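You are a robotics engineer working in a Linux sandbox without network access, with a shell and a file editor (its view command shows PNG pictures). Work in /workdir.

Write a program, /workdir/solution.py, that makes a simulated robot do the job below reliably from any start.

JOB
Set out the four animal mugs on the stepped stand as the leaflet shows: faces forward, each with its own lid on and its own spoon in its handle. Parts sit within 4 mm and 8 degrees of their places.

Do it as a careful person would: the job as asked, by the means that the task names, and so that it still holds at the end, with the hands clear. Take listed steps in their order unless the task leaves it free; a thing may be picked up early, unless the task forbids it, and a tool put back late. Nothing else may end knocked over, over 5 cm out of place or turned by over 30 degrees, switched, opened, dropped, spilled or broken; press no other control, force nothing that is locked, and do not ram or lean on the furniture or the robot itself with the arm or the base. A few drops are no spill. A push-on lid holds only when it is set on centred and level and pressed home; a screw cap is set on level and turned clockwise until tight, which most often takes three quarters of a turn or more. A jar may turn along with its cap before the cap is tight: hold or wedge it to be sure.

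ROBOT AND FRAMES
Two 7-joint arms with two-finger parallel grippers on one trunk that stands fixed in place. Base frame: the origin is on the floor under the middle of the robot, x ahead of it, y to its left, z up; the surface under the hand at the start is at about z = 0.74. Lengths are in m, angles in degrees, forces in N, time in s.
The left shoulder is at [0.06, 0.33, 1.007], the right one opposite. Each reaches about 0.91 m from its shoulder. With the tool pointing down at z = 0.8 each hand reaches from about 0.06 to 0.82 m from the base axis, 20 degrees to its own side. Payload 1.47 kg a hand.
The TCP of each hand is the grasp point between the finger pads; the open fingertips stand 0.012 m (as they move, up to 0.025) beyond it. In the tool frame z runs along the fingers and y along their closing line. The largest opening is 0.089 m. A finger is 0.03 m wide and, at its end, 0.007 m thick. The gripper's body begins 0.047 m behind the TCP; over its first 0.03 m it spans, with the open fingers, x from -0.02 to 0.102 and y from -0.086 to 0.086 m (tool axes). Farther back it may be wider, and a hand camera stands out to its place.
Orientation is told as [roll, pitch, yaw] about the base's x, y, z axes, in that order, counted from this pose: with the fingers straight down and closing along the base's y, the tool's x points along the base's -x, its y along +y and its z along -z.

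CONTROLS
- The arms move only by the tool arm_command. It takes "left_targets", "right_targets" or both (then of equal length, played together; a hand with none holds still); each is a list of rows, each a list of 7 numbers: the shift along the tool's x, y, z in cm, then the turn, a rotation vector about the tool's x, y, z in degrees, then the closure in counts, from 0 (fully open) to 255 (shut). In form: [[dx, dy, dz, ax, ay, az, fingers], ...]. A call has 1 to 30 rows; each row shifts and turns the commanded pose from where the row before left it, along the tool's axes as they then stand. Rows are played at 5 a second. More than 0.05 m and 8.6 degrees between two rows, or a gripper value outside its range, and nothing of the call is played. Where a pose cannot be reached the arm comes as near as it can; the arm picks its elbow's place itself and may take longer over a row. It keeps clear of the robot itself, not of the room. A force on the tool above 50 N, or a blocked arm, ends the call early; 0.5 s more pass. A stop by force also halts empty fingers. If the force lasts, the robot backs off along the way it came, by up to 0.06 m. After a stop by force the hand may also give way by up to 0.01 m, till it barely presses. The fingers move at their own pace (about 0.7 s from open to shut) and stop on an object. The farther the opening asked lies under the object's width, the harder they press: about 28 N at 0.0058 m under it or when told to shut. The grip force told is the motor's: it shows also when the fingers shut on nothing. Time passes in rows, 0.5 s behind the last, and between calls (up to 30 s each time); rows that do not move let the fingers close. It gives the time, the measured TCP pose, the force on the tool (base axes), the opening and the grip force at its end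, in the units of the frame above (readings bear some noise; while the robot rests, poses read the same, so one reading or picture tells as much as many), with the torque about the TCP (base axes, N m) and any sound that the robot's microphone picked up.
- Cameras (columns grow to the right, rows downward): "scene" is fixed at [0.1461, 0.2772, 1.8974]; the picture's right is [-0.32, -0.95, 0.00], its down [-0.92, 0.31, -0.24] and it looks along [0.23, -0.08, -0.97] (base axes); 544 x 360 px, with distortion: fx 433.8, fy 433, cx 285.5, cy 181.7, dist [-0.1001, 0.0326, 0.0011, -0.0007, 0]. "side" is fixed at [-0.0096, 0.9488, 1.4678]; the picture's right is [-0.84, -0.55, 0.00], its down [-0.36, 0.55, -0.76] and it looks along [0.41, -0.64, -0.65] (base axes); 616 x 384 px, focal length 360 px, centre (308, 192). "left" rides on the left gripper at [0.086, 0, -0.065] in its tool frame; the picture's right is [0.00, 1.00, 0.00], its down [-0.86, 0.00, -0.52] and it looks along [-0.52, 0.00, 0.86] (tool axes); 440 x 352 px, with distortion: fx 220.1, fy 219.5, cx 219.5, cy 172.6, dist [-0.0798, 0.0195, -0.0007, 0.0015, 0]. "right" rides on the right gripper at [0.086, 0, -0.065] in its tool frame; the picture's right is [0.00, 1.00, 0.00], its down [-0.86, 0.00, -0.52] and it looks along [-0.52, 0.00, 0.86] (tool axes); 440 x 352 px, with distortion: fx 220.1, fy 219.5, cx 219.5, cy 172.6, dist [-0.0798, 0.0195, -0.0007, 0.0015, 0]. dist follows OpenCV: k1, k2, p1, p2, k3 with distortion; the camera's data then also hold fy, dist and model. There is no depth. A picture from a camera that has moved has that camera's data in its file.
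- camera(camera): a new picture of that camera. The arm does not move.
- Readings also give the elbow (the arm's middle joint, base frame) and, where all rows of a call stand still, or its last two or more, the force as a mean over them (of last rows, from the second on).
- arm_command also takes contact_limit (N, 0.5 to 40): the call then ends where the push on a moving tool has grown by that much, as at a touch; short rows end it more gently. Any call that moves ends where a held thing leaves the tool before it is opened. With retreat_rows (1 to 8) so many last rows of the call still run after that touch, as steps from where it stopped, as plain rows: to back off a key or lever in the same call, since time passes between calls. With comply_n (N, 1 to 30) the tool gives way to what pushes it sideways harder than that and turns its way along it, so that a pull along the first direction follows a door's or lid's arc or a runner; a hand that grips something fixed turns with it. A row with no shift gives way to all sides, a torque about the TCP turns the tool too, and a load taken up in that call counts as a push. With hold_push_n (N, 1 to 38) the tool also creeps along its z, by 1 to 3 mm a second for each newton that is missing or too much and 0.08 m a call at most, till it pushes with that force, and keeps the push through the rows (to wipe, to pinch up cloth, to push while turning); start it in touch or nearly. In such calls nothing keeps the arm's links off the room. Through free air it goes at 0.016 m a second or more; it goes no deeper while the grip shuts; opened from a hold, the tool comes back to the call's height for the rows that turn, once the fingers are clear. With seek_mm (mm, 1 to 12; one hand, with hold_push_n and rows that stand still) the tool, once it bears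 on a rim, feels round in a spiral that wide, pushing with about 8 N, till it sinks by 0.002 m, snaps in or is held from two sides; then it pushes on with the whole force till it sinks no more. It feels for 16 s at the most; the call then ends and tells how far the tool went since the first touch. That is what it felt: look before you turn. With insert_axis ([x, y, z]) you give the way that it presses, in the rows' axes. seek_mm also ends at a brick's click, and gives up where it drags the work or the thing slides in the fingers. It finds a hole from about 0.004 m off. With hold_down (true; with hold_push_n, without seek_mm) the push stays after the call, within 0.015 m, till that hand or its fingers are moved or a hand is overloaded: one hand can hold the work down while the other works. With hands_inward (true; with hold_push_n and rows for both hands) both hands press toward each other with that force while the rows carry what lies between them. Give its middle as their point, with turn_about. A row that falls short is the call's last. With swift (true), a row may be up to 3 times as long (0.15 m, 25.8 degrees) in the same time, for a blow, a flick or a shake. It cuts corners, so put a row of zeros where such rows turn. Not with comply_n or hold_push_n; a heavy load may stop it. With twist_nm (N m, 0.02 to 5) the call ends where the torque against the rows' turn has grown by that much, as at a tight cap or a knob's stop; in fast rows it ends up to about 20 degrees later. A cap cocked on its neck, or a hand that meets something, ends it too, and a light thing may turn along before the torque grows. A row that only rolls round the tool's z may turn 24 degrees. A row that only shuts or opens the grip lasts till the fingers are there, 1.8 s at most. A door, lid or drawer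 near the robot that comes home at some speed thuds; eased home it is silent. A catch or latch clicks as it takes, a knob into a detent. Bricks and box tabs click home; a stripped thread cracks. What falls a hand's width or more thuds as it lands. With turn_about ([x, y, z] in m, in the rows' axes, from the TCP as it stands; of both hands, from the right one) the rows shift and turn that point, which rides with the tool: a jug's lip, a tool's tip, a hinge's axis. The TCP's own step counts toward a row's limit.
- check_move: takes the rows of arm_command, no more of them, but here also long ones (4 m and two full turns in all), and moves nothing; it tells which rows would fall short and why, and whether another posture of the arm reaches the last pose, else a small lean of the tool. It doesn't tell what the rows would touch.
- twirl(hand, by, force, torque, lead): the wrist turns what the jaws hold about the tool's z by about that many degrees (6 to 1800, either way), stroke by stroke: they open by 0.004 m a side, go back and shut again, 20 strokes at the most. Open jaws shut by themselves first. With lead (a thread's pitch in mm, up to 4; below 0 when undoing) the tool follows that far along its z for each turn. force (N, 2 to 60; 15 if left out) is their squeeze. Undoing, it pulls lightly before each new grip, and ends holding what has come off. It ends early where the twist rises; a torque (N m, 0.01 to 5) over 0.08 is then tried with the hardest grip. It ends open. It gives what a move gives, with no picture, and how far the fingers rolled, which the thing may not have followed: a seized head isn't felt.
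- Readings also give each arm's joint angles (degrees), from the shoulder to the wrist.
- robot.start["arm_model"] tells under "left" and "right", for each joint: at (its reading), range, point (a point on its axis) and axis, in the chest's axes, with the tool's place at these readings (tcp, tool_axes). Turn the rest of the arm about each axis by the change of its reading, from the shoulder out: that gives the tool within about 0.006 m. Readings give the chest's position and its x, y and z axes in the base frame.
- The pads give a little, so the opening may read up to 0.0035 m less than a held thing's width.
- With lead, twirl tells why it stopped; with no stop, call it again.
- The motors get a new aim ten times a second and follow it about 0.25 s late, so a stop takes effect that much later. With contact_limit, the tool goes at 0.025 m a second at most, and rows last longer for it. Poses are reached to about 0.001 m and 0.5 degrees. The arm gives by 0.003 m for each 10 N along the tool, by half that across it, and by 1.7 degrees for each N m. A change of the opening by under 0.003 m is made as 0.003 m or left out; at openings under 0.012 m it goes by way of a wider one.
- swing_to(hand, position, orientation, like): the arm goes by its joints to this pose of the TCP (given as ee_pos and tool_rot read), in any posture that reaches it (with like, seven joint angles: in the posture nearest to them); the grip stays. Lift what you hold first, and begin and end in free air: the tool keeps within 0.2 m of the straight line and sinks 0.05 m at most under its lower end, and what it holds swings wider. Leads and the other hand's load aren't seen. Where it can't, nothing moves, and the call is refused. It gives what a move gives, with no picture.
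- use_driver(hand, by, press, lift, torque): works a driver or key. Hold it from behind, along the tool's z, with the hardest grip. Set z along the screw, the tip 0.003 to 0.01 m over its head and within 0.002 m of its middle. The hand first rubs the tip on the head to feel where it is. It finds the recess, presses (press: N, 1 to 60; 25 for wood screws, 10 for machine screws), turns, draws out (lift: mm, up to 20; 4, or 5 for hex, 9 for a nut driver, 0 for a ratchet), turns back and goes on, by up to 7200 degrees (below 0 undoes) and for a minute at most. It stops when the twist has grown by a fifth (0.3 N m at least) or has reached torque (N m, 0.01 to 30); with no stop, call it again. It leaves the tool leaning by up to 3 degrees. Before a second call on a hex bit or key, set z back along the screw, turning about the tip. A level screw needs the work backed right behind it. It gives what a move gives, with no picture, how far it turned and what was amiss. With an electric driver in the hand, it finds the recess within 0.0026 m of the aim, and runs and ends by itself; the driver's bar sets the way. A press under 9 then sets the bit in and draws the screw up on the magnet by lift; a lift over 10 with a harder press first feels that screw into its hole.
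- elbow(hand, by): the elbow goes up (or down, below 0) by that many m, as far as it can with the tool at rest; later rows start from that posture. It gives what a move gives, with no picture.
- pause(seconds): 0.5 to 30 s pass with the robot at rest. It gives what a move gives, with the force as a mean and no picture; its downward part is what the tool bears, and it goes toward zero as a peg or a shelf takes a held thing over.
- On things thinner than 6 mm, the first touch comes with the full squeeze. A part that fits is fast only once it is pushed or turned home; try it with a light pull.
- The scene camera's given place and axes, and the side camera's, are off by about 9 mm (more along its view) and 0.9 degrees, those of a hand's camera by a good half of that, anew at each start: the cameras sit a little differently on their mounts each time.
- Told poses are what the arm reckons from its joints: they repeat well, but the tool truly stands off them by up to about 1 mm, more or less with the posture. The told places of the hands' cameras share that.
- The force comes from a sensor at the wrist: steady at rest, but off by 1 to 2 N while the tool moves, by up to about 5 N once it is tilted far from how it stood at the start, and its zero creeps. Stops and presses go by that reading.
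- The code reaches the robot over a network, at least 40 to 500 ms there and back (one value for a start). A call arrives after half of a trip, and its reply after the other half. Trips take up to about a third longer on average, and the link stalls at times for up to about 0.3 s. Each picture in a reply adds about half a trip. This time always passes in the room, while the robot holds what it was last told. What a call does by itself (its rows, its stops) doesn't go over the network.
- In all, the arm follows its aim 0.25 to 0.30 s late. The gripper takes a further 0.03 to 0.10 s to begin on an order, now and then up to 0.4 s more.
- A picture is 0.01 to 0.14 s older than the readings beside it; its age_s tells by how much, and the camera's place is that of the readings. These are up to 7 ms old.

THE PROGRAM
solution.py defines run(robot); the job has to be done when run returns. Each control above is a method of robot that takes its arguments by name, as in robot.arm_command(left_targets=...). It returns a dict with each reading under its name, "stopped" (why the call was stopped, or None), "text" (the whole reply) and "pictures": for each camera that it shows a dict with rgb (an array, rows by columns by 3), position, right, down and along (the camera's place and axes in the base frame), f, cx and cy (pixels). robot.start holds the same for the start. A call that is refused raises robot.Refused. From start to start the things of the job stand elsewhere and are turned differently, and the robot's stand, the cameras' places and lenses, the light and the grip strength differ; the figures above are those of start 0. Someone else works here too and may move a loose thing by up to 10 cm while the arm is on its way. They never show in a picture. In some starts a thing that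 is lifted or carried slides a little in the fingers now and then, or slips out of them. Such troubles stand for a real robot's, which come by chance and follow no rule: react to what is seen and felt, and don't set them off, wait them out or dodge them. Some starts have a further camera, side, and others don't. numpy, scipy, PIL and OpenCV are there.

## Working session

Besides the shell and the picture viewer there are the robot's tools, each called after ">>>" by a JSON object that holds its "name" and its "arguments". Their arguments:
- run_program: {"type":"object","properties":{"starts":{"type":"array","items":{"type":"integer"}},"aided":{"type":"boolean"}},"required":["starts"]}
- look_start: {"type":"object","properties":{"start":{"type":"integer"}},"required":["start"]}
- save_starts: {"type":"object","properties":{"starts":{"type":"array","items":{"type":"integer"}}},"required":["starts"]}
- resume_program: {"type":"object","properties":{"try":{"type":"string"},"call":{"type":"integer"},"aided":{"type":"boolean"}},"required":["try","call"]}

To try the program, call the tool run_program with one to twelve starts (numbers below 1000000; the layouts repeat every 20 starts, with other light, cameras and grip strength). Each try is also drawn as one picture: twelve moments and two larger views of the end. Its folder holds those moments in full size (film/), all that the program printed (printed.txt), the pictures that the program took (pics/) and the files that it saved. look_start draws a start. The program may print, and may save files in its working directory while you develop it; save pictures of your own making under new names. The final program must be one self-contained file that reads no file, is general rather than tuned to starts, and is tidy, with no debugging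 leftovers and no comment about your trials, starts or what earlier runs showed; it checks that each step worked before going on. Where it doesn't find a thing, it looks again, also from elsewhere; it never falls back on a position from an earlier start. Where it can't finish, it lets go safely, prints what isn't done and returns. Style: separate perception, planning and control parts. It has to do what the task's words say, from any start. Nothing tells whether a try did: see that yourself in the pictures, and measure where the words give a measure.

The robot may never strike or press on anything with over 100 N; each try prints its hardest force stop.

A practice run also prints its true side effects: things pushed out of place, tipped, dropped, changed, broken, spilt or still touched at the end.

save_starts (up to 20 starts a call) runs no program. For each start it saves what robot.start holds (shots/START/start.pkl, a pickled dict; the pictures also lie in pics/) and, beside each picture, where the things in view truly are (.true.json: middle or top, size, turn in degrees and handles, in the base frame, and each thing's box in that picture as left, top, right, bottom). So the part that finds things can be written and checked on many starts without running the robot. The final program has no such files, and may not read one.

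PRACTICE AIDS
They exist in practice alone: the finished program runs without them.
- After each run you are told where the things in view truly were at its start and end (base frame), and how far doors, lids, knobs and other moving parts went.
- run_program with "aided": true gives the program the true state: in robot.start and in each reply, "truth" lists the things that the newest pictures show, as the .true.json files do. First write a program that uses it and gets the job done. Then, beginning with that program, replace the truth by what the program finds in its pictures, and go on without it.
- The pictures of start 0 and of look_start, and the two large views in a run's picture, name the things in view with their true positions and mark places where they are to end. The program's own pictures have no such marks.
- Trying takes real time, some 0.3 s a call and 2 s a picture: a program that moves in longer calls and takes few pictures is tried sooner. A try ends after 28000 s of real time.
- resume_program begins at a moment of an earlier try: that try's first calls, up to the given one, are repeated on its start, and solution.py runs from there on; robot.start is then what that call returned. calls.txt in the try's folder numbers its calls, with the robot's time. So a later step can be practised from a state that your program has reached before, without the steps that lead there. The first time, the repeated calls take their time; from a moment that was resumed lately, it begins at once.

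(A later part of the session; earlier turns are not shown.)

```bash
cd /workdir && cat src/e_job.py
```

```text
# =============================================================================
# The job
# =============================================================================

class Rig:
    """The two hands with their cameras; one works while the other waits aside."""

    def __init__(self, robot):
        self.hands = {side: Hand(robot, side) for side in ("left", "right")}
        chest = np.array(robot.start["chest position"])
        arms = {side: Arm(robot.start["arm_model"][side], chest) for side in self.hands}
        self.world = World([arm.shoulder for arm in arms.values()])
        self.planner, self.perception = Planner(self.world, arms), Perception(self.world)
        self.glare = dict.fromkeys(self.hands, 0.0)

    def handicaps(self):
        """What speaks against each hand: that it is parked, or that its pictures are washed out."""
        return {side: hand.parked + 6 * ramp(self.glare[side], 0.1, 0.3) for side, hand in self.hands.items()}

    def fly(self, hand, goal, load=None):
        points = hand_points(hand.width)
        if load:
            points = np.vstack([points, carry(inverse(hand.pose) @ load.pose, solid_points(load.kind))])
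        try:
            hand.follow(self.planner.route(hand.side, hand.aim, hand.joints, goal, points, [load]))
        except Refusal:
            hand.follow(self.planner.route(hand.side, hand.aim, hand.joints, goal, points, [load], 20 * DEG))

    def park(self, hand):
        if not hand.parked:
            self.fly(hand, PARKING[hand.side])
            hand.parked = True

    def rise(self):
        """Lifts the working hand above all that may have come near it."""
        for hand in self.hands.values():
            if not hand.parked:
                with contextlib.suppress(Setback):
                    hand.slide(self.planner.above(hand.side, hand.aim, 0, TABLE + 0.2 - hand.aim[2, 3]))

    def visit(self, hand, goal, opening=WIDE_OPEN):
        """Takes an empty hand to a pose, where it looks. The fingers are as narrow as may be on the way."""
        for other in self.hands.values():
            if other is not hand:
                self.park(other)
        if opening < hand.width:
            hand.set_opening(opening)
        self.fly(hand, goal)
        hand.set_opening(opening)
        return self.look(hand)

    def look(self, hand):
        view = View(self.perception.cameras[hand.side], hand.picture(), hand.pose, hand.width)
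        self.glare[hand.side] += 0.3 * (1 - view.legible.sum() / view.free.sum() - self.glare[hand.side])
        return view

    def look_at(self, sight, side=None):
        """A list with one view that is like the wished one, or with none if there is no such view."""
        handicaps = {side: 0} if side else self.handicaps()
        for side, pose in self.planner.viewpoints(sight, handicaps)[:24:6]:
            with contextlib.suppress(Setback):
                return [self.visit(self.hands[side], pose)]
        return []


class Scout:
    """Chooses where to look, until what is needed has been seen."""

    def __init__(self, rig):
        self.rig, self.world, self.perception = rig, rig.world, rig.perception
        self.faced = set()  # the lids whose front is known
        self.checked = set()  # pairs of a part and a neighbour that has been searched for on its account

    def overlook(self):
        views = []
        for side, poses in OVERVIEWS.items():
            for pose in poses:
                with contextlib.suppress(Setback):
                    views.append(self.rig.visit(self.rig.hands[side], pose))
        if not views:
            raise Setback("no hand can look over the table")
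        return views

    def comb(self, views):
        """Looks at the table patch by patch, from other sides, for as long as something is missing."""
        for yaw, x in ((45, 0.35), (200, 0.6), (-60, 0.5)):
            if not self.world.missing():
                return
            for y in (-0.25, 0.05, 0.35, 0.65):
                views += self.rig.look_at(Sight(np.array([x, y, TABLE]), yaw * DEG, 70 * DEG, 0.46))
            self.perception.find_missing(views)

    def survey(self):
        """Finds all things and calibrates the cameras on them."""
        views = self.overlook()
        self.perception.find_missing(views)
        if self.world.stand.pose is None or self.world.leaflet.pose is None:
            self.comb(views)
        if self.world.stand.pose is None:
            raise Setback("the stand is nowhere to be seen")
        spots = np.array([part.pose[:3, 3] for part in self.world.known() if part.kind in ("lid", "stand")])
        for side, target in (("left", self.world.stand.pose[:3, 3] + 0.04 * UP), ("right", spots.mean(0))):
            for yaw in (90, 180, 270, 0):
                views += self.rig.look_at(Sight(target, yaw * DEG, 60 * DEG, 0.36), side)
        self.perception.calibrate(views)
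        self.perception.find_missing(views)
        self.comb(views)

    def find_again(self, thing, spot):
        """Searches for a thing that may have left its place: around a spot at first, then everywhere."""
        def update(near):
            if thing.pose is not None and not self.perception.recognise(views, thing):
                self.forget(thing)
            self.perception.find_missing(views, near)
            if "spoon" in thing.kind or near is None:
                self.perception.find_fallen_spoons(views, near)

        self.rig.rise()
        views, lost_before = [], set(self.world.missing())
        for yaw in (0, 90, 180, 270):
            views += self.rig.look_at(Sight(np.append(spot, TABLE + 0.06), yaw * DEG, 62 * DEG, 0.32))
            if len(views) > 1:
                update(spot)
                if lost_before.issuperset(self.world.missing()):
                    return
        views += self.overlook()
        update(None)
        self.comb(views)
        update(None)

    def forget(self, thing):
        for rider in self.world.riders(thing):
            self.forget(rider)
        self.faced.discard(thing)
        thing.pose = None

    def look_at_face(self, part, height, distance, pitch=0.0, behind=False):
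        """Looks at the front or the back of a part."""
        yaw = yaw_of(part.pose) + (270 if behind else 90) * DEG
        subject = part, self.world.support(part, part.pose)
        sight = Sight(part.pose[:3, 3] + height * UP, yaw, 48 * DEG, distance, pitch, 32 * DEG, subject)
        views = self.rig.look_at(sight)
        for view in views:
            self.mind_neighbours(view, part)
        return views

    def mind_neighbours(self, view, part):
        """Checks in a view that the things around a part are where they were."""
        for thing in self.world.known([part]):
            if (thing.kind in ("mug", "lid", "block") and apart(thing.pose, part.pose)[0] < 0.25
                    and (part, thing) not in self.checked and self.perception.belies(view, thing)):
                self.checked.add((part, thing))
                raise Astray(thing)

    def study_lid(self, lid):
        """Tells a lid's front from its back by the marks on its ears."""
        marks = {False: [], True: []}
        for distance, behind in itertools.product((0.12, 0.17), marks):
            for view in self.look_at_face(lid, 0.02, distance, 20 * DEG, behind):
                if not self.perception.measure([view], lid):
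                    raise Astray(lid)
                marks[behind] += mark_strengths(view, lid, self.world.known())
            front, back = (np.mean(strengths or UNSEEN_MARKS) for strengths in marks.values())
            if all(marks.values()) and abs(front - back) > 0.3:
                break
        if not any(marks.values()):
            raise Setback(f"the ears of the {lid} are not in sight")
        if back > front:
            lid.pose = lid.pose @ turn(z=np.pi)
        self.faced.add(lid)

    def study_spoon(self, spoon):
        """Sees a spoon and its holder from the side that the hand's own view does not show; gives that view."""
        holder = self.world.support(spoon, spoon.pose)
        for behind in (False, True):
            views = self.look_at_face(spoon, 0.06, 0.22, behind=behind)
            if views and not self.perception.recognise(views, holder):
                raise Astray(holder)
            if self.perception.shows(views, spoon):
                return views
        raise Astray(spoon)

    def study(self, part):
        """Takes the views that a part needs before it is picked up."""
        if part.kind == "lid" and part not in self.faced:
            self.study_lid(part)
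        elif part.kind == "spoon":
            self.study_spoon(part)
        elif part.kind in ("lying spoon", "block") and part.pose is not None:
            views = self.look_at_face(part, 0.01, 0.2) + self.look_at_face(part, 0.01, 0.2, behind=True)
            if not self.perception.measure(views, part):
                raise Astray(part)

    def confirm(self, view, part):
        """Checks in a hand's view from above that a part is where it is believed to be, and measures it."""
        if part.kind != "spoon" and not self.perception.measure(
                [view], part, UNTURNED if part.kind == "lid" else STANDING):
            raise Astray(part)
        self.mind_neighbours(view, part)

    def verify(self, hand, part):
        """Measures a part that a hand has just set down; where it seems off, with a second view."""
        if part.kind == "lying spoon" and tilt_of(part.pose) > 45 * DEG:
            lying, part = part, self.world.part("spoon", part.animal)
            part.pose, lying.pose = lying.pose @ LAID, None
        holder = self.world.support(part, part.pose)
        if part.kind == "spoon" and holder.kind == "mug":
            self.perception.measure_nudge([self.rig.look(hand)] + self.study_spoon(part), holder, part)
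        elif "spoon" in part.kind:
            self.study(part)
        else:
            views = [self.rig.look(hand)] if part.kind == "mug" else self.look_at_face(part, 0.02, 0.2, 10 * DEG)
            if not self.perception.measure(views, part) or self.world.misfit(part) > NEAT:
                views += self.look_at_face(part, 0.03, 0.2, 10 * DEG, behind=part.kind == "lid")
                if not self.perception.measure(views, part):
                    raise Astray(part)

    def review(self):
        """Looks the display over from the front and the back; gives the parts that neither view shows."""
        stand = self.world.stand
        if stand.pose is None:
            raise Setback("the stand is nowhere to be seen")
        views = [view for yaw in (90, 270) for view in self.rig.look_at(
            Sight(stand.pose[:3, 3] + 0.09 * UP, yaw_of(stand.pose) + yaw * DEG, 55 * DEG, 0.3))]
        return [part for part in self.world.parts
                if part.pose is not None and not any(self.perception.shows([view], part) for view in views)]


class Handler:
    """Picks parts up and sets them down, checking each step."""
    PROBES = (0, 0.003, -0.003, 0.0055, -0.0055)  # along the line of sight, where a held spoon's tip is unsure

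    def __init__(self, rig, scout):
        self.rig, self.scout = rig, scout
        self.world, self.planner, self.perception = rig.world, rig.planner, rig.perception
        self.grip = None  # the held part's pose in the tool frame
        self.tries = collections.Counter()  # how often each hand has gone for each part

    def move(self, part, goals):
        """Brings a part to one of the goals, or to a spot on the way there."""
        handicaps = {side: handicap + self.tries[part, side] ** 2 / 2 for side, handicap in self.rig.handicaps().items()}
        transfer = self.planner.transfer(part, goals, handicaps)
        hand = self.rig.hands[transfer.side]
        self.tries[part, hand.side] += 1
        self.reach_for(hand, part, transfer.grasp.tool)
        origin = part.pose
        try:
            self.lift(hand, part)
            self.set_down(hand, part, transfer.goal)
        except Exception:
            self.put_back(hand, part, origin)
            raise
        self.let_go(hand, part)
        self.scout.verify(hand, part)

    def reach_for(self, hand, part, grasp):
        """Brings the open fingers around a part, with a look before and after the way down."""
        handling, draw = HANDLING[part.kind], self.planner.draw_of(part.kind, part.pose)
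        stand_off = self.planner.above(hand.side, part.pose @ grasp, draw, handling.stand_off)
        self.scout.confirm(self.rig.visit(hand, stand_off, handling.opening), part)
        hand.slide(shift(z=draw) @ part.pose @ grasp, rest=False)
        try:
            touched = hand.slide(part.pose @ grasp, touch=5)
            self.scout.confirm(self.rig.look(hand), part)
            distance, angle = apart(hand.aim, part.pose @ grasp)
            if touched or distance > 0.003 or angle > 6 * DEG:
                raise Setback(f"the fingers did not come around the {part}")
        except Setback:
            self.withdraw(hand, part)
            raise

    def holds(self, hand, part):
        return abs(hand.width - HANDLING[part.kind].width) < 0.0035

    def lift(self, hand, part):
        self.grip = inverse(hand.pose) @ part.pose
        hand.set_opening(0)
        if not self.holds(hand, part):
            raise Astray(part)
        hand.slide(shift(z=self.planner.draw_of(part.kind, part.pose)) @ hand.aim, stride=0.015)

    def watch(self, hand, part):
        """Checks that a part is still held, and measures how."""
        part.pose = hand.pose @ self.grip
        if not self.holds(hand, part):
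            raise Astray(part)
        view = self.rig.look(hand)
        self.perception.measure_held(view, part, hand.pose)
        self.grip = inverse(hand.pose) @ part.pose
        return view

    def set_down(self, hand, part, goal):
        """Carries a held part to a goal and lowers it until it is felt and seen to sit there."""
        handling, base = HANDLING[part.kind], self.world.support(part, goal)
        part.pose = hand.pose @ self.grip
        hover = self.planner.above(hand.side, goal @ inverse(self.grip), handling.insert, handling.hover)
        self.rig.fly(hand, hover, part)
        for probe in self.PROBES if "spoon" in part.kind else (0, 0, 0):
            view = self.watch(hand, part)
            if base is not None:
                goal = self.seat_on(view, part, base, goal)
            touched = self.lower(hand, part, shift(*(probe * np.cross(hand.aim[:3, 1], UP))) @ goal)
            if touched and part.kind == "mug" and level_error(goal, part.pose, TUBE_X) > 0.0012:
                touched = self.lower(hand, part, goal)  # its hold shows best where it touches down
            if touched and self.sits(part, goal):
                part.pose = goal if "spoon" in part.kind else upright(*part.pose[:2, 3], goal[2, 3], yaw_of(part.pose))
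                return
            hand.slide(shift(z=(goal - part.pose)[2, 3] + handling.insert) @ hand.aim, stride=0.015, rest=False)
            hand.slide(hover)
        raise Setback(f"the {part} does not go into its seat")

    def seat_on(self, view, part, base, goal):
        """A part's goal on a base, as the view from above it shows the base."""
        seat = inverse(base.pose) @ goal
        if (part.kind, base.kind) == ("spoon", "mug"):
            self.perception.measure_mouth(view, base)
        else:
            self.perception.measure([view], base, UNTURNED)
        if self.perception.belies(view, base):
            raise Astray(base)
        return base.pose @ seat

    def lower(self, hand, part, goal):
        """Lowers a held part straight onto a goal; tells whether it touched anything."""
        aim = goal @ inverse(part.pose) @ hand.aim
        hand.slide(shift(z=HANDLING[part.kind].insert) @ aim)
        touched = hand.slide(shift(z=-0.012) @ aim, stride=0.003, touch=2.5)
        self.watch(hand, part)
        return touched

    @staticmethod
    def sits(part, goal):
        height, twist = (part.pose - goal)[2, 3], yaw_of(inverse(goal) @ part.pose)
        if "spoon" in part.kind:
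            return -0.006 < height < 0.018  # deep enough in its hole to slide home
        return level_error(goal, part.pose) < 0.002 and abs(height) < 0.0035 and abs(twist) < 3 * DEG

    def put_back(self, hand, part, origin):
        """After a setback, returns the part to where it came from, or else lowers it onto what is below."""
        hand.settle()
        if self.holds(hand, part):
            try:
                self.set_down(hand, part, origin)
                self.let_go(hand, part)
                return
            except Setback:
                if self.holds(hand, part):
                    with contextlib.suppress(Setback):
                        hand.slide(shift(z=TABLE - hand.aim[2, 3]) @ hand.aim, stride=0.004, touch=2.5)
        part.pose = origin
        self.scout.faced.discard(part)
        self.let_go(hand, part)
        raise Astray(part, hand.pose)

    def let_go(self, hand, part):
        hand.set_opening(HANDLING[part.kind].opening)
        self.withdraw(hand, part)

    def withdraw(self, hand, part):
        handling = HANDLING[part.kind]
        hand.slide(shift(z=handling.draw) @ hand.aim, rest=False)
        hand.slide(self.planner.above(hand.side, hand.aim, 0, handling.stand_off - handling.draw))


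class Job:
    """Sets the parts out in the leaflet's order, and puts right what has gone wrong."""
    ATTEMPTS = 6
    PASSABLE = 0.9  # the share of the tolerance that will do where a part does not come out neater

    def __init__(self, robot):
        self.rig = Rig(robot)
        self.world, self.scout = self.rig.world, Scout(self.rig)
        self.handler = Handler(self.rig, self.scout)
        self.homes = {}  # from where each part was first taken
        self.troubles = {}  # what last went wrong with each part

    def in_place(self, part, share=1.0):
        """Whether a part has been seen in its place, within a share of the tolerance."""
        return self.world.misfit(part) < share and (part.kind != "lid" or part in self.scout.faced)

    def set_out(self, part, share):
        """Works on a part until it is in its place; the first attempts aim at a share of the tolerance."""
        for attempt in range(self.ATTEMPTS):
            base = self.world.base_of(part)
            ready = base.pose is not None if part.kind == "mug" else self.in_place(base)
            if not ready or part in self.world.missing() or self.in_place(
                    part, share if attempt < 3 else self.PASSABLE):
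                return
            try:
                if part.pose is None:
                    self.put_aside(self.world.part("lying spoon", part.animal))
                    continue
                for rider in self.world.riders(part)[::-1]:
                    self.put_aside(rider)
                self.scout.study(part)
                if not self.in_place(part, share):
                    self.homes.setdefault(part, part.pose)
                    self.handler.move(part, [self.world.goal_of(part)])
            except Astray as astray:
                self.scout.find_again(astray.thing, astray.spot)
            except Setback as setback:
                self.troubles[part] = setback

    def put_aside(self, part):
        """Returns a lid to where it came from, or stands a spoon in the block."""
        self.scout.study(part)
        if part.kind == "lid":
            goals = [self.homes[part]]
        elif part.kind == "spoon":
            goals = self.world.empty_sockets()
        else:
            self.scout.study(self.world.block)
            goals = [seat @ turn(z=yaw * DEG) @ inverse(LAID)
                     for seat in self.world.empty_sockets()[:2] for yaw in range(0, 360, 30)]
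        if not goals:
            raise Setback("the block is nowhere to be seen")
        self.handler.move(part, goals)

    def run(self):
        self.scout.survey()
        for share in (NEAT, self.PASSABLE, self.PASSABLE):
            for part in self.world.parts:
                self.set_out(part, share)
            for part in self.scout.review():
                if part.pose is not None:
                    self.scout.find_again(part, part.pose[:2, 3])
            if all(self.in_place(part) for part in self.world.parts):
                return

    def finish(self):
        for hand in self.rig.hands.values():
            with contextlib.suppress(Setback):
                self.rig.park(hand)
        undone = [part for part in self.world.parts if not self.in_place(part)]
        for part in undone:
            reason = "not found" if part in self.world.missing() else self.troubles.get(part, "not set out")
            print(f"Not in place: the {part} ({reason})")
        if not undone:
            print("All parts are in their places.")


def run(robot):
    job = Job(robot)
    try:
        job.run()
    except Exception as trouble:
        print(f"Cannot go on: {trouble}")
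    job.finish()
```

```bash
cd /workdir && ls runs | tr '\n' ' ' | head -c 4000; echo; cat odd.py; cat pv.py; cat dev_wrap.py
```

```text
002_start8 003_start0 004_start0 006_start0 007_start0 008_start0 009_start0 010_start10 010_start12 010_start15 010_start5 011_start101 011_start102 011_start103 011_start104 011_start106 011_start107 011_start108 011_start109 011_start111 011_start113 011_start116 011_start118 012_start200 012_start201 013_start202 013_start203 013_start204 013_start205 013_start206 013_start207 013_start208 013_start209 013_start210 013_start211 014_start212 014_start213 014_start214 014_start215 014_start216 014_start217 014_start218 014_start219 014_start222 014_start223 015_start224 015_start233 016_start233 017_start212 018_start212 019_start300 019_start301 019_start302 019_start303 019_start304 019_start305 019_start306 019_start307 019_start308 019_start309 019_start310 019_start311 020_start212 020_start213 021_start212 021_start213 022_start311 022_start312 022_start313 022_start314 022_start315 022_start316 022_start317 022_start318 022_start319 022_start320 022_start321 022_start322 023_start323 023_start324 023_start325 023_start326 023_start327 023_start328 023_start329 023_start330 023_start331 023_start332 023_start333 023_start334 024_start335 024_start336 024_start337 024_start338 024_start339 024_start340 024_start341 024_start342 024_start346 024_start350 024_start353 024_start366 
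import sys,re,glob
import numpy as np
def nums(l,key):
    m=re.search(key+r'\[([^\]]*)\]',l); return np.array(m.group(1).split(),float) if m else None
for d in sorted(sum([glob.glob('runs/'+p+'*') for p in sys.argv[1:]],[])):
    print('==',d); last=None
    for l in open(d+'/dev.txt'):
        l=l.rstrip(); show=False
        if re.search('FAIL|STOP|SETBACK|FIND|NOVIEW|REFUSED|RELAY|Traceback|Error|still missing: \\[.+\\]',l): show=True
        if 'shows' in l and 'review' in l: continue
        e=nums(l,'err'); dd=nums(l,' d')
        if e is not None and l.startswith('  n'):
            yaw=abs((e[3]+90)%180-90) if 'lid' in l else abs(e[3])
            if np.hypot(e[0],e[1])>(3.6 if 'spoon' in l else 2.6) or yaw>(4 if 'lid' in l else 3) or abs(e[2])>5: show=True
        if ' held ' in l and dd is not None and (np.abs(dd[:3]).max()>12 or np.abs(dd[3:]).max()>8): show=True
        if ' marks ' in l:
            v=eval(l[l.index('['):])
            if not v or 0.4<np.mean(v)<0.75: show=True
        if l.startswith('TRUE'):
            bad=[]
            for t in l[5:].split(' | '):
                e=nums(t,' ')
                if np.linalg.norm(e[:3])>2.4 or abs(e[3])>3: bad.append(t)
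            print('  TRUE worst:',bad); continue
        if l.startswith('survey'):
            g=[float(x) for x in re.findall(r"': ([\d.]+)",l)]
            if max(g)>0.03: print('  glare',g)
        if l.startswith('PRINT') and ('Not in' in l or 'Cannot' in l or 'Cannot' in l): show=True
        key=re.sub(r'n\d+ p\d+','',l)
        if show and key!=last: print(re.sub(r'\s+',' ',l)[:190]); last=key
from data import *
import sys,time,os
exe('src/a_geometry.py','src/b_perception.py','src/c_planning.py','truthworld.py')
import __main__ as M
globals().update({k:v for k,v in M.__dict__.items() if not k.startswith('__')})
def mkview(e,cams): 
    r=e['read']; side=e['side']; pose=M.shift(*r[side+'_ee_pos']); pose[:3,:3]=M.Rotation.from_euler('xyz',r[side+'_tool_rot'],degrees=True).as_matrix()
    v=M.View(cams[e['side']],e['pic'],pose@M.FINGERS_DOWN,r[side+'_grip_width']); v.e=e; v.tool=pose@M.FINGERS_DOWN; return v
def tworld(e):
    w=M.World([[.06,.33,1.007],[.06,-.33,1.007]]); P=M.truth_poses(e['truth'].values())
    for t in w.things: t.pose=P.get((t.kind,t.animal))
    return w
def draw(v,things,others=(),scale=3,crop=None,gain=1.2,mask=True,spacing=2.5):
    rgb=v.rgb*gain
    if mask: rgb=rgb+(1-v.free[...,None])*np.array([0,0,50])
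    im=cv2.resize(rgb.clip(0,255).astype(np.uint8)[:,:,::-1],None,fx=scale,fy=scale,interpolation=cv2.INTER_CUBIC)
    for t in things:
        P,n=M.outline(v,t,others,spacing)
        if len(P):
            for u in v.project(M.carry(t.pose,P)): cv2.circle(im,(int(round((u[0]+.5)*scale-.5)),int(round((u[1]+.5)*scale-.5))),1 if scale>2 else 0,(255,255,0),-1)
    if crop is not None:
        c,h=crop; c=v.project(c); c=np.clip(np.round(c),h,np.array(v.rgb.shape[1::-1])-h).astype(int); im=im[(c[1]-h)*scale:(c[1]+h)*scale,(c[0]-h)*scale:(c[0]+h)*scale]
    return np.ascontiguousarray(im)
def six(T): return np.r_[1000*T[:3,3],np.degrees(M.rotvec_of(T))]
def cams_of(d):
    m=pickle.load(open('mounts.pkl','rb'))[d]; cams={}
    for s,(mount,wood) in m.items():
        c=cams[s]=M.Camera(); c.mount=mount; c.wood=wood; c.calibrated=True
    return cams
def part_of(w,e): a,k=e['tag'].split('_')[:2]; return w.part(k,a)
def run_dir(s): return sorted(glob.glob(f'runs/*_start{s}'))[-1]
_LL={}
def entry(s,i):
    d=run_dir(s) if not isinstance(s,str) else s
    if d not in _LL: _LL.clear(); _LL[d]=pickle.load(open(d+'/log.pkl','rb'))[1]
    e=dict(_LL[d][i]); e['pic']=dict(e['pic']); e['pic']['rgb']=cv2.imdecode(e['pic']['rgb'],1); e['i']=i; e['final_mounts']=_LL[d][-1]['mounts']; return e
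def view_of(e):
    cams={}
    for s,(m,w,c) in e['final_mounts'].items():
        k=cams[s]=M.Camera(); k.mount=m; k.wood=w; k.calibrated=True
    return mkview(e,cams)
def bworld(e):
    w=M.World([[.06,.33,1.007],[.06,-.33,1.007]])
    for t in w.things: t.pose=e['belief'].get((t.kind,t.animal))
    return w
def tagpart(w,e): a,k=e['tag'].split(':')[0].split('_'); return w.part(k,a)


# ---------------- development logging (not part of the final program) ----------------
import pickle, sys, time, traceback, builtins
np.set_printoptions(precision=1,suppress=True,linewidth=200)
_out=open('dev.txt','w')
def log(*a): builtins.print(*a,file=_out,flush=True)
def print(*a): builtins.print(*a); log('PRINT',*a)
def _six(T): return np.r_[1000*T[:3,3],np.degrees(rotvec_of(T))]
def _stack():
    f=sys._getframe(2); names=[]; part=None
    while f:
        n=f.f_code.co_name
        if n in('overlook','comb','survey','find_again','study_lid','study_spoon','review','reach_for','watch','set_down','put_back','move','set_out','verify','lift'): names.append(n)
        if n=='set_out': part=f.f_locals.get('part')
        f=f.f_back
    return (str(part).replace(' ','_')+':' if part else '')+'/'.join(n for n in names[::-1] if n!='set_out')
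class Rec:
    def __init__(s,robot):
        s.robot=robot; s.start=robot.start; s.Refused=robot.Refused; s.log=[]; s.truth={}; s.last=robot.start; s.n=0; s.note(robot.start); s.job=None; s.fresh=[]
    def note(s,r):
        for t in r.get('truth',[]) or []: s.truth[t['name']]=t
    def __getattr__(s,name):
        def f(**k):
            try: r=getattr(s.robot,name)(**k)
            except s.Refused as e: s.n+=1; log('  REFUSED',s.n,_stack(),str(e)[:150]); raise
            s.n+=1; s.note(r)
            if name=='camera':
                pic=dict(r['pictures'][k['camera']]); pic['rgb']=cv2.imencode('.png',pic['rgb'])[1]; s.fresh=[t['name'] for t in r.get('truth',[]) or []]
                s.log.append(dict(tag=_stack(),side=k['camera'],pic=pic,truth=dict(s.truth),fresh=s.fresh,call=s.n,read={a:b for a,b in s.last.items() if a not in('pictures','text','truth','arm_model')},
                    aim=s.job.rig.hands[k['camera']].aim,belief={(t.kind,t.animal):t.pose for t in s.job.world.things},mounts={a:(c.mount,c.wood,c.calibrated) for a,c in s.job.rig.perception.cameras.items()}))
            else:
                s.last=r
                if r['stopped'] and not ('as much as was asked' in r['stopped'] and 'set_down' in _stack()): log('  STOP',s.n,_stack(),r['stopped'][:200])
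            return r
        return f
    def err(s,thing):
        if thing.kind=='lying spoon' and thing.pose is not None:
            ts=[t for n,t in s.truth.items() if NAMES.get(n)==('spoon',thing.animal)]
            return f"dc{1000*(carry(thing.pose@LAID,np.array([0,0,.055]))-ts[0]['centre'])} yaw{yaw_of(thing.pose)/DEG:.0f}/{ts[0]['yaw']} tilt{ts[0]['tilt']}" if ts else ''
        ts=[t for n,t in s.truth.items() if NAMES.get(n)==(thing.kind,thing.animal)]
        if not ts or thing.pose is None: return ''
        P=thing.pose
        if thing.kind=='spoon': P=P@shift(z=.055); P=upright(P[0,3],P[1,3],P[2,3]-.055,yaw_of(P))
        e=_six(inverse(truth_pose(ts[0]))@P); return f"err{e[[0,1,2,5]]}"+(f" TILT{ts[0]['tilt']}" if ts[0]['tilt']>2 else '')+('' if ts[0]['name'] in s.fresh else ' (old)')
R=None
def _wrap(cls,name,after):
    orig=getattr(cls,name)
    def f(self,*a,**k):
        pre=[x.pose if isinstance(x,Thing) else None for x in a]
        try: r=orig(self,*a,**k)
        except Setback as e:
            if name in('move','study','survey'): log(f'  SETBACK {name} n{R.n} p{len(R.log)-1}:',e)
            raise
        after(self,r,pre,*a,**k); return r
    setattr(cls,name,f)
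_m=[0]
def _refine(self,r,pre,*a,**k): _m[0]=r
_wrap(Perception,'refine',_refine)
def _at(): return f'n{R.n} p{len(R.log)-1}'
_wrap(Perception,'measure',lambda s,r,pre,views,t,doubts=None: log(f"  {_at()} measure {t} {'ok' if r else 'FAIL'} m{_m[0]:.2f} d{_six(inverse(pre[1])@t.pose)[[0,1,5]]} {R.err(t)}"))
_wrap(Perception,'measure_nudge',lambda s,r,pre,view,t,sp: log(f"  {_at()} nudge {t} d{_six(inverse(pre[1])@t.pose)[[0,1,5]]} misfit{s.world.misfit(t):.2f} {R.err(t)}"))
_wrap(Perception,'measure_mouth',lambda s,r,pre,view,t: log(f"  {_at()} base {t} d{_six(inverse(pre[1])@t.pose)[[0,1,5]]} {R.err(t)}"))
_wrap(Perception,'belies',lambda s,r,pre,view,t: r and log(f'  {_at()} BELIES {t} FAIL m{s.match([view],t,0.003):.2f} {R.err(t)}'))
def _shows(s,r,pre,views,t):
    if views and sys._getframe(2).f_code.co_name not in('measure','<genexpr>','find_spoons') or 'review' in _stack(): log(f"  {_at()} shows {t} {'ok' if r else 'FAIL'} m{s.match(views,t,0.003):.2f}"+(f" g{glaze_share(views,t,s.world.known()):.2f}" if t.animal else '')+f" {R.err(t)}"+(' review' if 'review' in _stack() else ''))
_wrap(Perception,'shows',_shows)
_ms=mark_strengths
def mark_strengths(*a):
    r=_ms(*a); log(f"  {_at()} marks {a[1]}",[round(float(x),2) for x in r]); return r
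_choose=Perception.choose
def _choose2(s,views,t,peaks,*a,**k):
    r=_choose(s,views,t,peaks,*a,**k); log(f"  {_at()} choose {t}",sorted([round(float(p[0]),2) for p in peaks])[::-1][:3],f"m{s.match(best_views(views,t,5),t):.2f}" if r else 'none'); return r
Perception.choose=_choose2
_wrap(Perception,'measure_held',lambda s,r,pre,view,t,tool: log(f"  {_at()} held {t} m{s.match([view],t):.2f} d{_six(inverse(pre[1])@t.pose)} togoal{_six(inverse(s.world.goal_of(t))@t.pose) if t.kind in PART_KINDS else ''} {R.err(t)}"))
_wrap(Perception,'find_missing',lambda s,r,pre,views,around=None: log(f"  {_at()} find_missing({len(views)}) still missing:",[str(t) for t in s.world.missing() if t.kind!='lying spoon']))
_wrap(Planner,'transfer',lambda s,r,pre,part,goal,h: log(f"{part} {r.side} grasp{np.round(Rotation.from_matrix((r.grasp.tool@FINGERS_DOWN)[:3,:3]).as_euler('xyz',degrees=True))} cost{r.cost:.1f}"+('' if any(r.goal is g for g in goal) else ' RELAY'),'t',R.last['t']))
def _survey(s,r,pre):
    log('survey',_at(),'glare',{k:round(float(v),2) for k,v in s.rig.glare.items()},[_six(c.mount) for c in s.perception.cameras.values()])
    log('   ',' | '.join(f"{t} {R.err(t).replace(' (old)','')}" for t in s.world.things if R.err(t)))
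_wrap(Scout,'survey',_survey)
_wrap(Scout,'study',lambda *a: None)
_wrap(Scout,'find_again',lambda s,r,pre,t,spot: log(f"  {_at()} FIND_AGAIN {t}",'NOT FOUND' if t.pose is None else f"d{_six(inverse(pre[0])@t.pose)} {R.err(t)}"))
_wrap(Handler,'move',lambda s,r,pre,t,goal: log(f"  {_at()} placed {t}"+(f" togoal{_six(inverse(s.world.goal_of(t))@t.pose)[[0,1,2,5]]}" if t.kind in PART_KINDS else '')))
_wrap(Rig,'look_at',lambda s,r,pre,*a: r or log(f'  {_at()} NOVIEW',_stack()))
_init=Job.__init__
def _init2(self,robot): _init(self,robot); robot.job=self
Job.__init__=_init2
_run=run
_jr=Job.run
def _jr2(self):
    try: _jr(self)
    except Exception: log(traceback.format_exc()); raise
Job.run=_jr2
def run(robot):
    global R
    R=Rec(robot); t0=time.process_time()
    try: _run(R)
    except Exception: print(traceback.format_exc())
    log('end',_at(),'t',R.last['t'],'cpu',round(time.process_time()-t0))
    if R.truth:
        P=truth_poses(R.truth.values()); w=World([])
        for t in w.things: t.pose=P.get((t.kind,t.animal))
        log('TRUE',' | '.join(f"{t} {_six(inverse(w.goal_of(t))@t.pose)[[0,1,2,5]]}" for t in w.parts))
    pickle.dump((robot.start,R.log),open('log.pkl','wb'))
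```

```bash
cd /workdir && cat truthworld.py dev_drop.py ed.py; ls runs/024_start342; sed -n 1,140p runs/024_start342/dev.txt | cut -c1-220 | tail -75
```

```text
# development helpers: truth -> poses
NAMES={'pink china spoon':('spoon','bunny'),'green china spoon':('spoon','frog'),'orange china spoon':('spoon','fox'),'grey china spoon':('spoon','koala'),
 'stepped mug stand':('stand',None),'spoon block':('block',None),'mug display leaflet':('leaflet',None)}
for _a in ANIMALS:
    for _k in ('mug','lid'): NAMES[f'{_a} {_k}']=(_k,_a)
def truth_pose(t):
    kind=NAMES[t['name']][0]; c=t['centre']; T=upright(c[0],c[1],t['foot_top_z'][0],t['yaw']*DEG)
    if kind=='mug': T=T@shift(x=-0.0175)
    if kind=='leaflet': T=T@shift(y=-0.0965)
    return T
def truth_poses(things): return {NAMES[t['name']]:truth_pose(t) for t in things if t['name'] in NAMES}

# dev test: spoons are let fall once on their way, so that the recovery of a lying spoon is exercised
_dropped=set(); _sd=Handler.set_down
def _sd2(self,hand,part,goal):
    if part.kind=='spoon' and part not in _dropped and part.animal in ('frog','koala','fox'):
        _dropped.add(part)
        way={'frog':(-0.07,0),'koala':(-0.11,0.03),'fox':(-0.04,-0.02)}[part.animal]
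        with contextlib.suppress(Setback):
            hand.slide(shift(z=0.01)@hand.aim)
            hand.slide(shift(*way)@hand.aim)
        log('DROP',part,_at())
        hand.set_opening(0.05); hand.settle(); hand.settle(); hand.set_opening(0)
    return _sd(self,hand,part,goal)
Handler.set_down=_sd2
def sub(path, old, new):
    path={'A':'src/a_geometry.py','B':'src/b_perception.py','C':'src/c_planning.py','D':'src/d_control.py','E':'src/e_job.py'}.get(path,path)
    s=open('/workdir/'+path).read()
    assert s.count(old)==1, (path, old, s.count(old))
    open('/workdir/'+path,'w').write(s.replace(old,new))
def between(path,a,b):
    path={'A':'src/a_geometry.py','B':'src/b_perception.py','C':'src/c_planning.py','D':'src/d_control.py','E':'src/e_job.py'}.get(path,path)
    s=open('/workdir/'+path).read(); i=s.index(a); return s[i:s.index(b,i+1)] if b else s[i:]
calls.txt
dev.txt
film
film.png
log.pkl
pics
printed.txt
solution.py
  n197 p44 measure frog mug FAIL m0.06 d[0.1 0.1 0. ] err[ 478.7  -86.7   90.  -139.6] TILT91
  SETBACK move n197 p44: the frog mug is not where it was
  n205 p46 measure stand ok m0.84 d[0.2 0.2 0. ] err[0.7 0.1 0.  0.4]
  n205 p46 measure frog mug FAIL m0.08 d[-0.2 -0.1  0. ] err[ 478.8  -86.5   90.  -139.6] TILT91
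  n205 p46 choose frog mug [0.65, 0.62, 0.6] none
  n205 p46 find_missing(2) still missing: ['frog mug']
  n208 p47 choose frog mug [0.58, 0.56, 0.56] none
  n208 p47 find_missing(3) still missing: ['frog mug']
  n211 p48 choose frog mug [0.54, 0.52, 0.52] none
  n211 p48 find_missing(4) still missing: ['frog mug']
  n248 p58 choose frog mug [0.73, 0.71, 0.66] none
  n248 p58 find_missing(14) still missing: ['frog mug']
  n271 p62 choose frog mug [0.75, 0.71, 0.67] none
  n271 p62 find_missing(18) still missing: ['frog mug']
  n291 p66 choose frog mug [0.68, 0.64, 0.63] none
  n291 p66 find_missing(22) still missing: ['frog mug']
  n310 p70 choose frog mug [0.69, 0.65, 0.64] none
  n310 p70 find_missing(26) still missing: ['frog mug']
  n310 p70 choose frog mug [0.69, 0.65, 0.64] none
  n310 p70 find_missing(26) still missing: ['frog mug']
  n310 p70 FIND_AGAIN frog mug NOT FOUND
bunny mug left grasp[  0. -12. 180.] cost1.0 t 611.7
  n314 p71 measure bunny mug ok m0.66 d[-0.5  0.5 -0.2] err[-1.5 -1.  -0.   0.5]
  n317 p72 measure bunny mug ok m0.54 d[ 0.2 -0.3  0.2] err[-1.4 -1.3  0.   0.7]
  n323 p73 held bunny mug m0.60 d[ 0.  -0.7 -0.1  0.1  0.3 -0. ] togoal[-0.3 -0.2 30.   0.1  0.1  0.2] err[-0.4 -1.1 -0.   0.6]
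  n323 p73 measure stand ok m0.74 d[-0.3 -0.4 -0. ] err[ 0.4 -0.3  0.   0.4]
  n327 p74 held bunny mug m0.62 d[ 0.1 -0.1  0.2 -0.  -0.  -0. ] togoal[-0.  -0.   0.6  0.   0.2 -0.4] err[-0.4 -1.3  0.6  0. ]
  n331 p75 measure stand ok m0.76 d[ 0.1 -0.5 -0. ] err[ 0.5 -0.7  0.   0.4]
  n331 p75 measure bunny mug ok m0.64 d[0.3 0.2 0.1] err[-0.1 -1.1 -0.   0.1]
  n331 p75 placed bunny mug togoal[ 0.2  0.7 -0.  -0.3]
koala mug left grasp[  0.   0. 180.] cost0.1 t 654.3
  n334 p76 measure koala mug ok m0.59 d[ 0.6 -0.5 -0.1] err[-0.1  0.3 -0.  -0.5]
  n337 p77 measure koala mug ok m0.64 d[ 0.  -0.4  0. ] err[-0.1 -0.1 -0.  -0.5]
  n345 p78 held koala mug m0.65 d[-2.9 -0.1 -7.2  0.   3.4  0.3] togoal[-4.1 -1.2 23.2 -0.2  3.4  0.2] err[-2.7 -0.8  4.2 -0.3] TILT4
  n345 p78 measure stand ok m0.82 d[-0.6 -0.2 -0. ] err[-0.1 -1.   0.   0.4]
  n349 p79 held koala mug m0.67 d[ 0.2 -0.   0.1  0.1 -0.1 -0. ] togoal[ 0.5  0.7 -0.2  0.1 -0.  -0.3] err[-0.7 -0.5 -0.2  0.1]
  n353 p80 measure stand ok m0.86 d[ 0.4 -0.  -0. ] err[ 0.3 -1.  -0.   0.4]
  n353 p80 measure koala mug ok m0.58 d[ 0.5  0.3 -0.4] err[-0.1 -0.2 -0.  -0.3]
  n353 p80 placed koala mug togoal[ 0.6  1.  -0.  -0.7]
fox mug left grasp[   0.  -12. -140.] cost2.7 t 687.3
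  n357 p81 measure fox mug ok m0.62 d[-0.7 -0.4 -0.1] err[ 0.9 -0.6 -0.   0.4]
  n360 p82 measure fox mug ok m0.59 d[-0.3 -0.4  0.6] err[ 0.6 -1.  -0.   0.9]
  n367 p83 held fox mug m0.54 d[ 0.7 -1.1 -3.2 -0.3 -0.2 -1.8] togoal[ 1.3 -0.8 26.8 -0.3 -0.2 -2. ] err[ 0.6 -1.3 -0.3  0.4]
  n367 p83 measure stand ok m0.76 d[ 0.2 -0.2 -0. ] err[ 0.5 -1.1 -0.   0.4]
  n371 p84 held fox mug m0.58 d[-0.5  0.   1.4 -0.4  0.6 -0.4] togoal[-1.3 -0.3  0.7 -0.5  0.5 -0.3] err[-0.8 -1.4  0.7  0.1]
  n375 p85 held fox mug m0.58 d[-0.4 -0.1  0.3 -0.2  0.2 -0.1] togoal[-0.1  0.2  0.5 -0.2  0.3  0.1] err[-0.6 -1.9  0.5  0.5]
  n379 p86 measure stand ok m0.71 d[-0.1  0.2 -0. ] err[ 0.4 -0.9 -0.   0.4]
  n379 p86 measure fox mug ok m0.57 d[-0.   0.7 -0. ] err[ 0.4 -1.2 -0.   0.5]
  n379 p86 placed fox mug togoal[-0.   0.6 -0.   0.1]
  n384 p87 measure bunny lid ok m0.70 d[ 0.1  1.2 -0.2] err[   0.6   -0.7    0.  -179.7]
  n384 p87 marks bunny lid [-0.17, -0.14]
  n389 p88 measure bunny lid ok m0.62 d[ 0.7 -0.7  0.1] err[  -0.1    0.1    0.  -179.6]
  n389 p88 marks bunny lid [1.67, 2.38]
bunny lid left grasp[  0.   0. 180.] cost0.0 t 737.8
  n393 p89 measure bunny lid ok m0.58 d[ 0.5 -0.6  0. ] err[ 0.4 -0.6  0.   0.4]
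  n396 p90 measure bunny lid ok m0.65 d[-0.3 -0.2  0. ] err[ 0.1 -0.8  0.   0.4]
  n403 p91 held bunny lid m0.65 d[ 0.4  0.1 -0.1  0.4 -0.6  0.4] togoal[ 0.2  0.1 44.7  0.5 -0.5  0.1] err[ 0.5 -0.5 -0.3  0.2]
  n403 p91 measure stand ok m0.78 d[-0.1  0.3 -0. ] err[ 0.3 -0.6 -0.   0.4]
  n403 p91 measure bunny mug ok m0.50 d[ 0.1  0.3 -0. ] err[-0.1 -0.9 -0.   0.1]
  n407 p92 held bunny lid m0.57 d[-0.4 -0.1 -0.3  0.4 -0.3  0.2] togoal[-0.3  0.1  0.   0.3 -0.4  0.3] err[ 0.2 -1.2  0.   0.4]
  n414 p93 measure stand ok m0.82 d[0.5 0.5 0. ] err[ 0.8 -0.1 -0.   0.4]
  n414 p93 measure bunny lid ok m0.50 d[ 0.1  0.9 -0.3] err[ 0.3 -0.3 -0.   0.1]
  n414 p93 placed bunny lid togoal[-0.6  0.5  0.  -0. ]
  n418 p94 measure koala lid ok m0.58 d[-0.7  0.7 -0.3] err[  1.2  -0.5  -0.  179.7]
  n418 p94 marks koala lid [0.05, 0.12]
  n422 p95 measure koala lid ok m0.56 d[ 0.7 -0.7  0.5] err[   0.5    0.1    0.  -179.8]
  n422 p95 marks koala lid [0.83, 1.38]
koala lid left grasp[  0.   0. 180.] cost0.0 t 786.0
  n427 p96 measure koala lid ok m0.63 d[ 0.1 -0.3 -0. ] err[ 0.6 -0.2  0.   0.2]
  n430 p97 measure koala lid ok m0.63 d[-0.2 -0.3 -0. ] err[ 0.4 -0.4  0.   0.2]
  n436 p98 held koala lid m0.63 d[-0.1 -0.7 -0.6 -0.1  0.4  0. ] togoal[-0.1 -0.7 44.4 -0.1  0.3 -0.1] err[-0.2 -0.5 -0.6  0.6]
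  n436 p98 measure stand ok m0.85 d[-0.6 -0.9 -0. ] err[ 0.2 -1.  -0.   0.4]
  n436 p98 measure koala mug ok m0.58 d[-0.9 -0.7 -0. ] err[-0.5 -0.  -0.  -0.3]
  n440 p99 held koala lid m0.53 d[-0.   0.1  0.4 -0.5 -0.2 -0.7] togoal[ 0.1  0.6 -0.  -0.6  0.1 -0.8] err[-0.8 -0.8 -0.  -0.1]
  n447 p100 measure stand ok m0.78 d[ 0.2  0.9 -0. ] err[ 0.4 -0.1 -0.   0.4]
```

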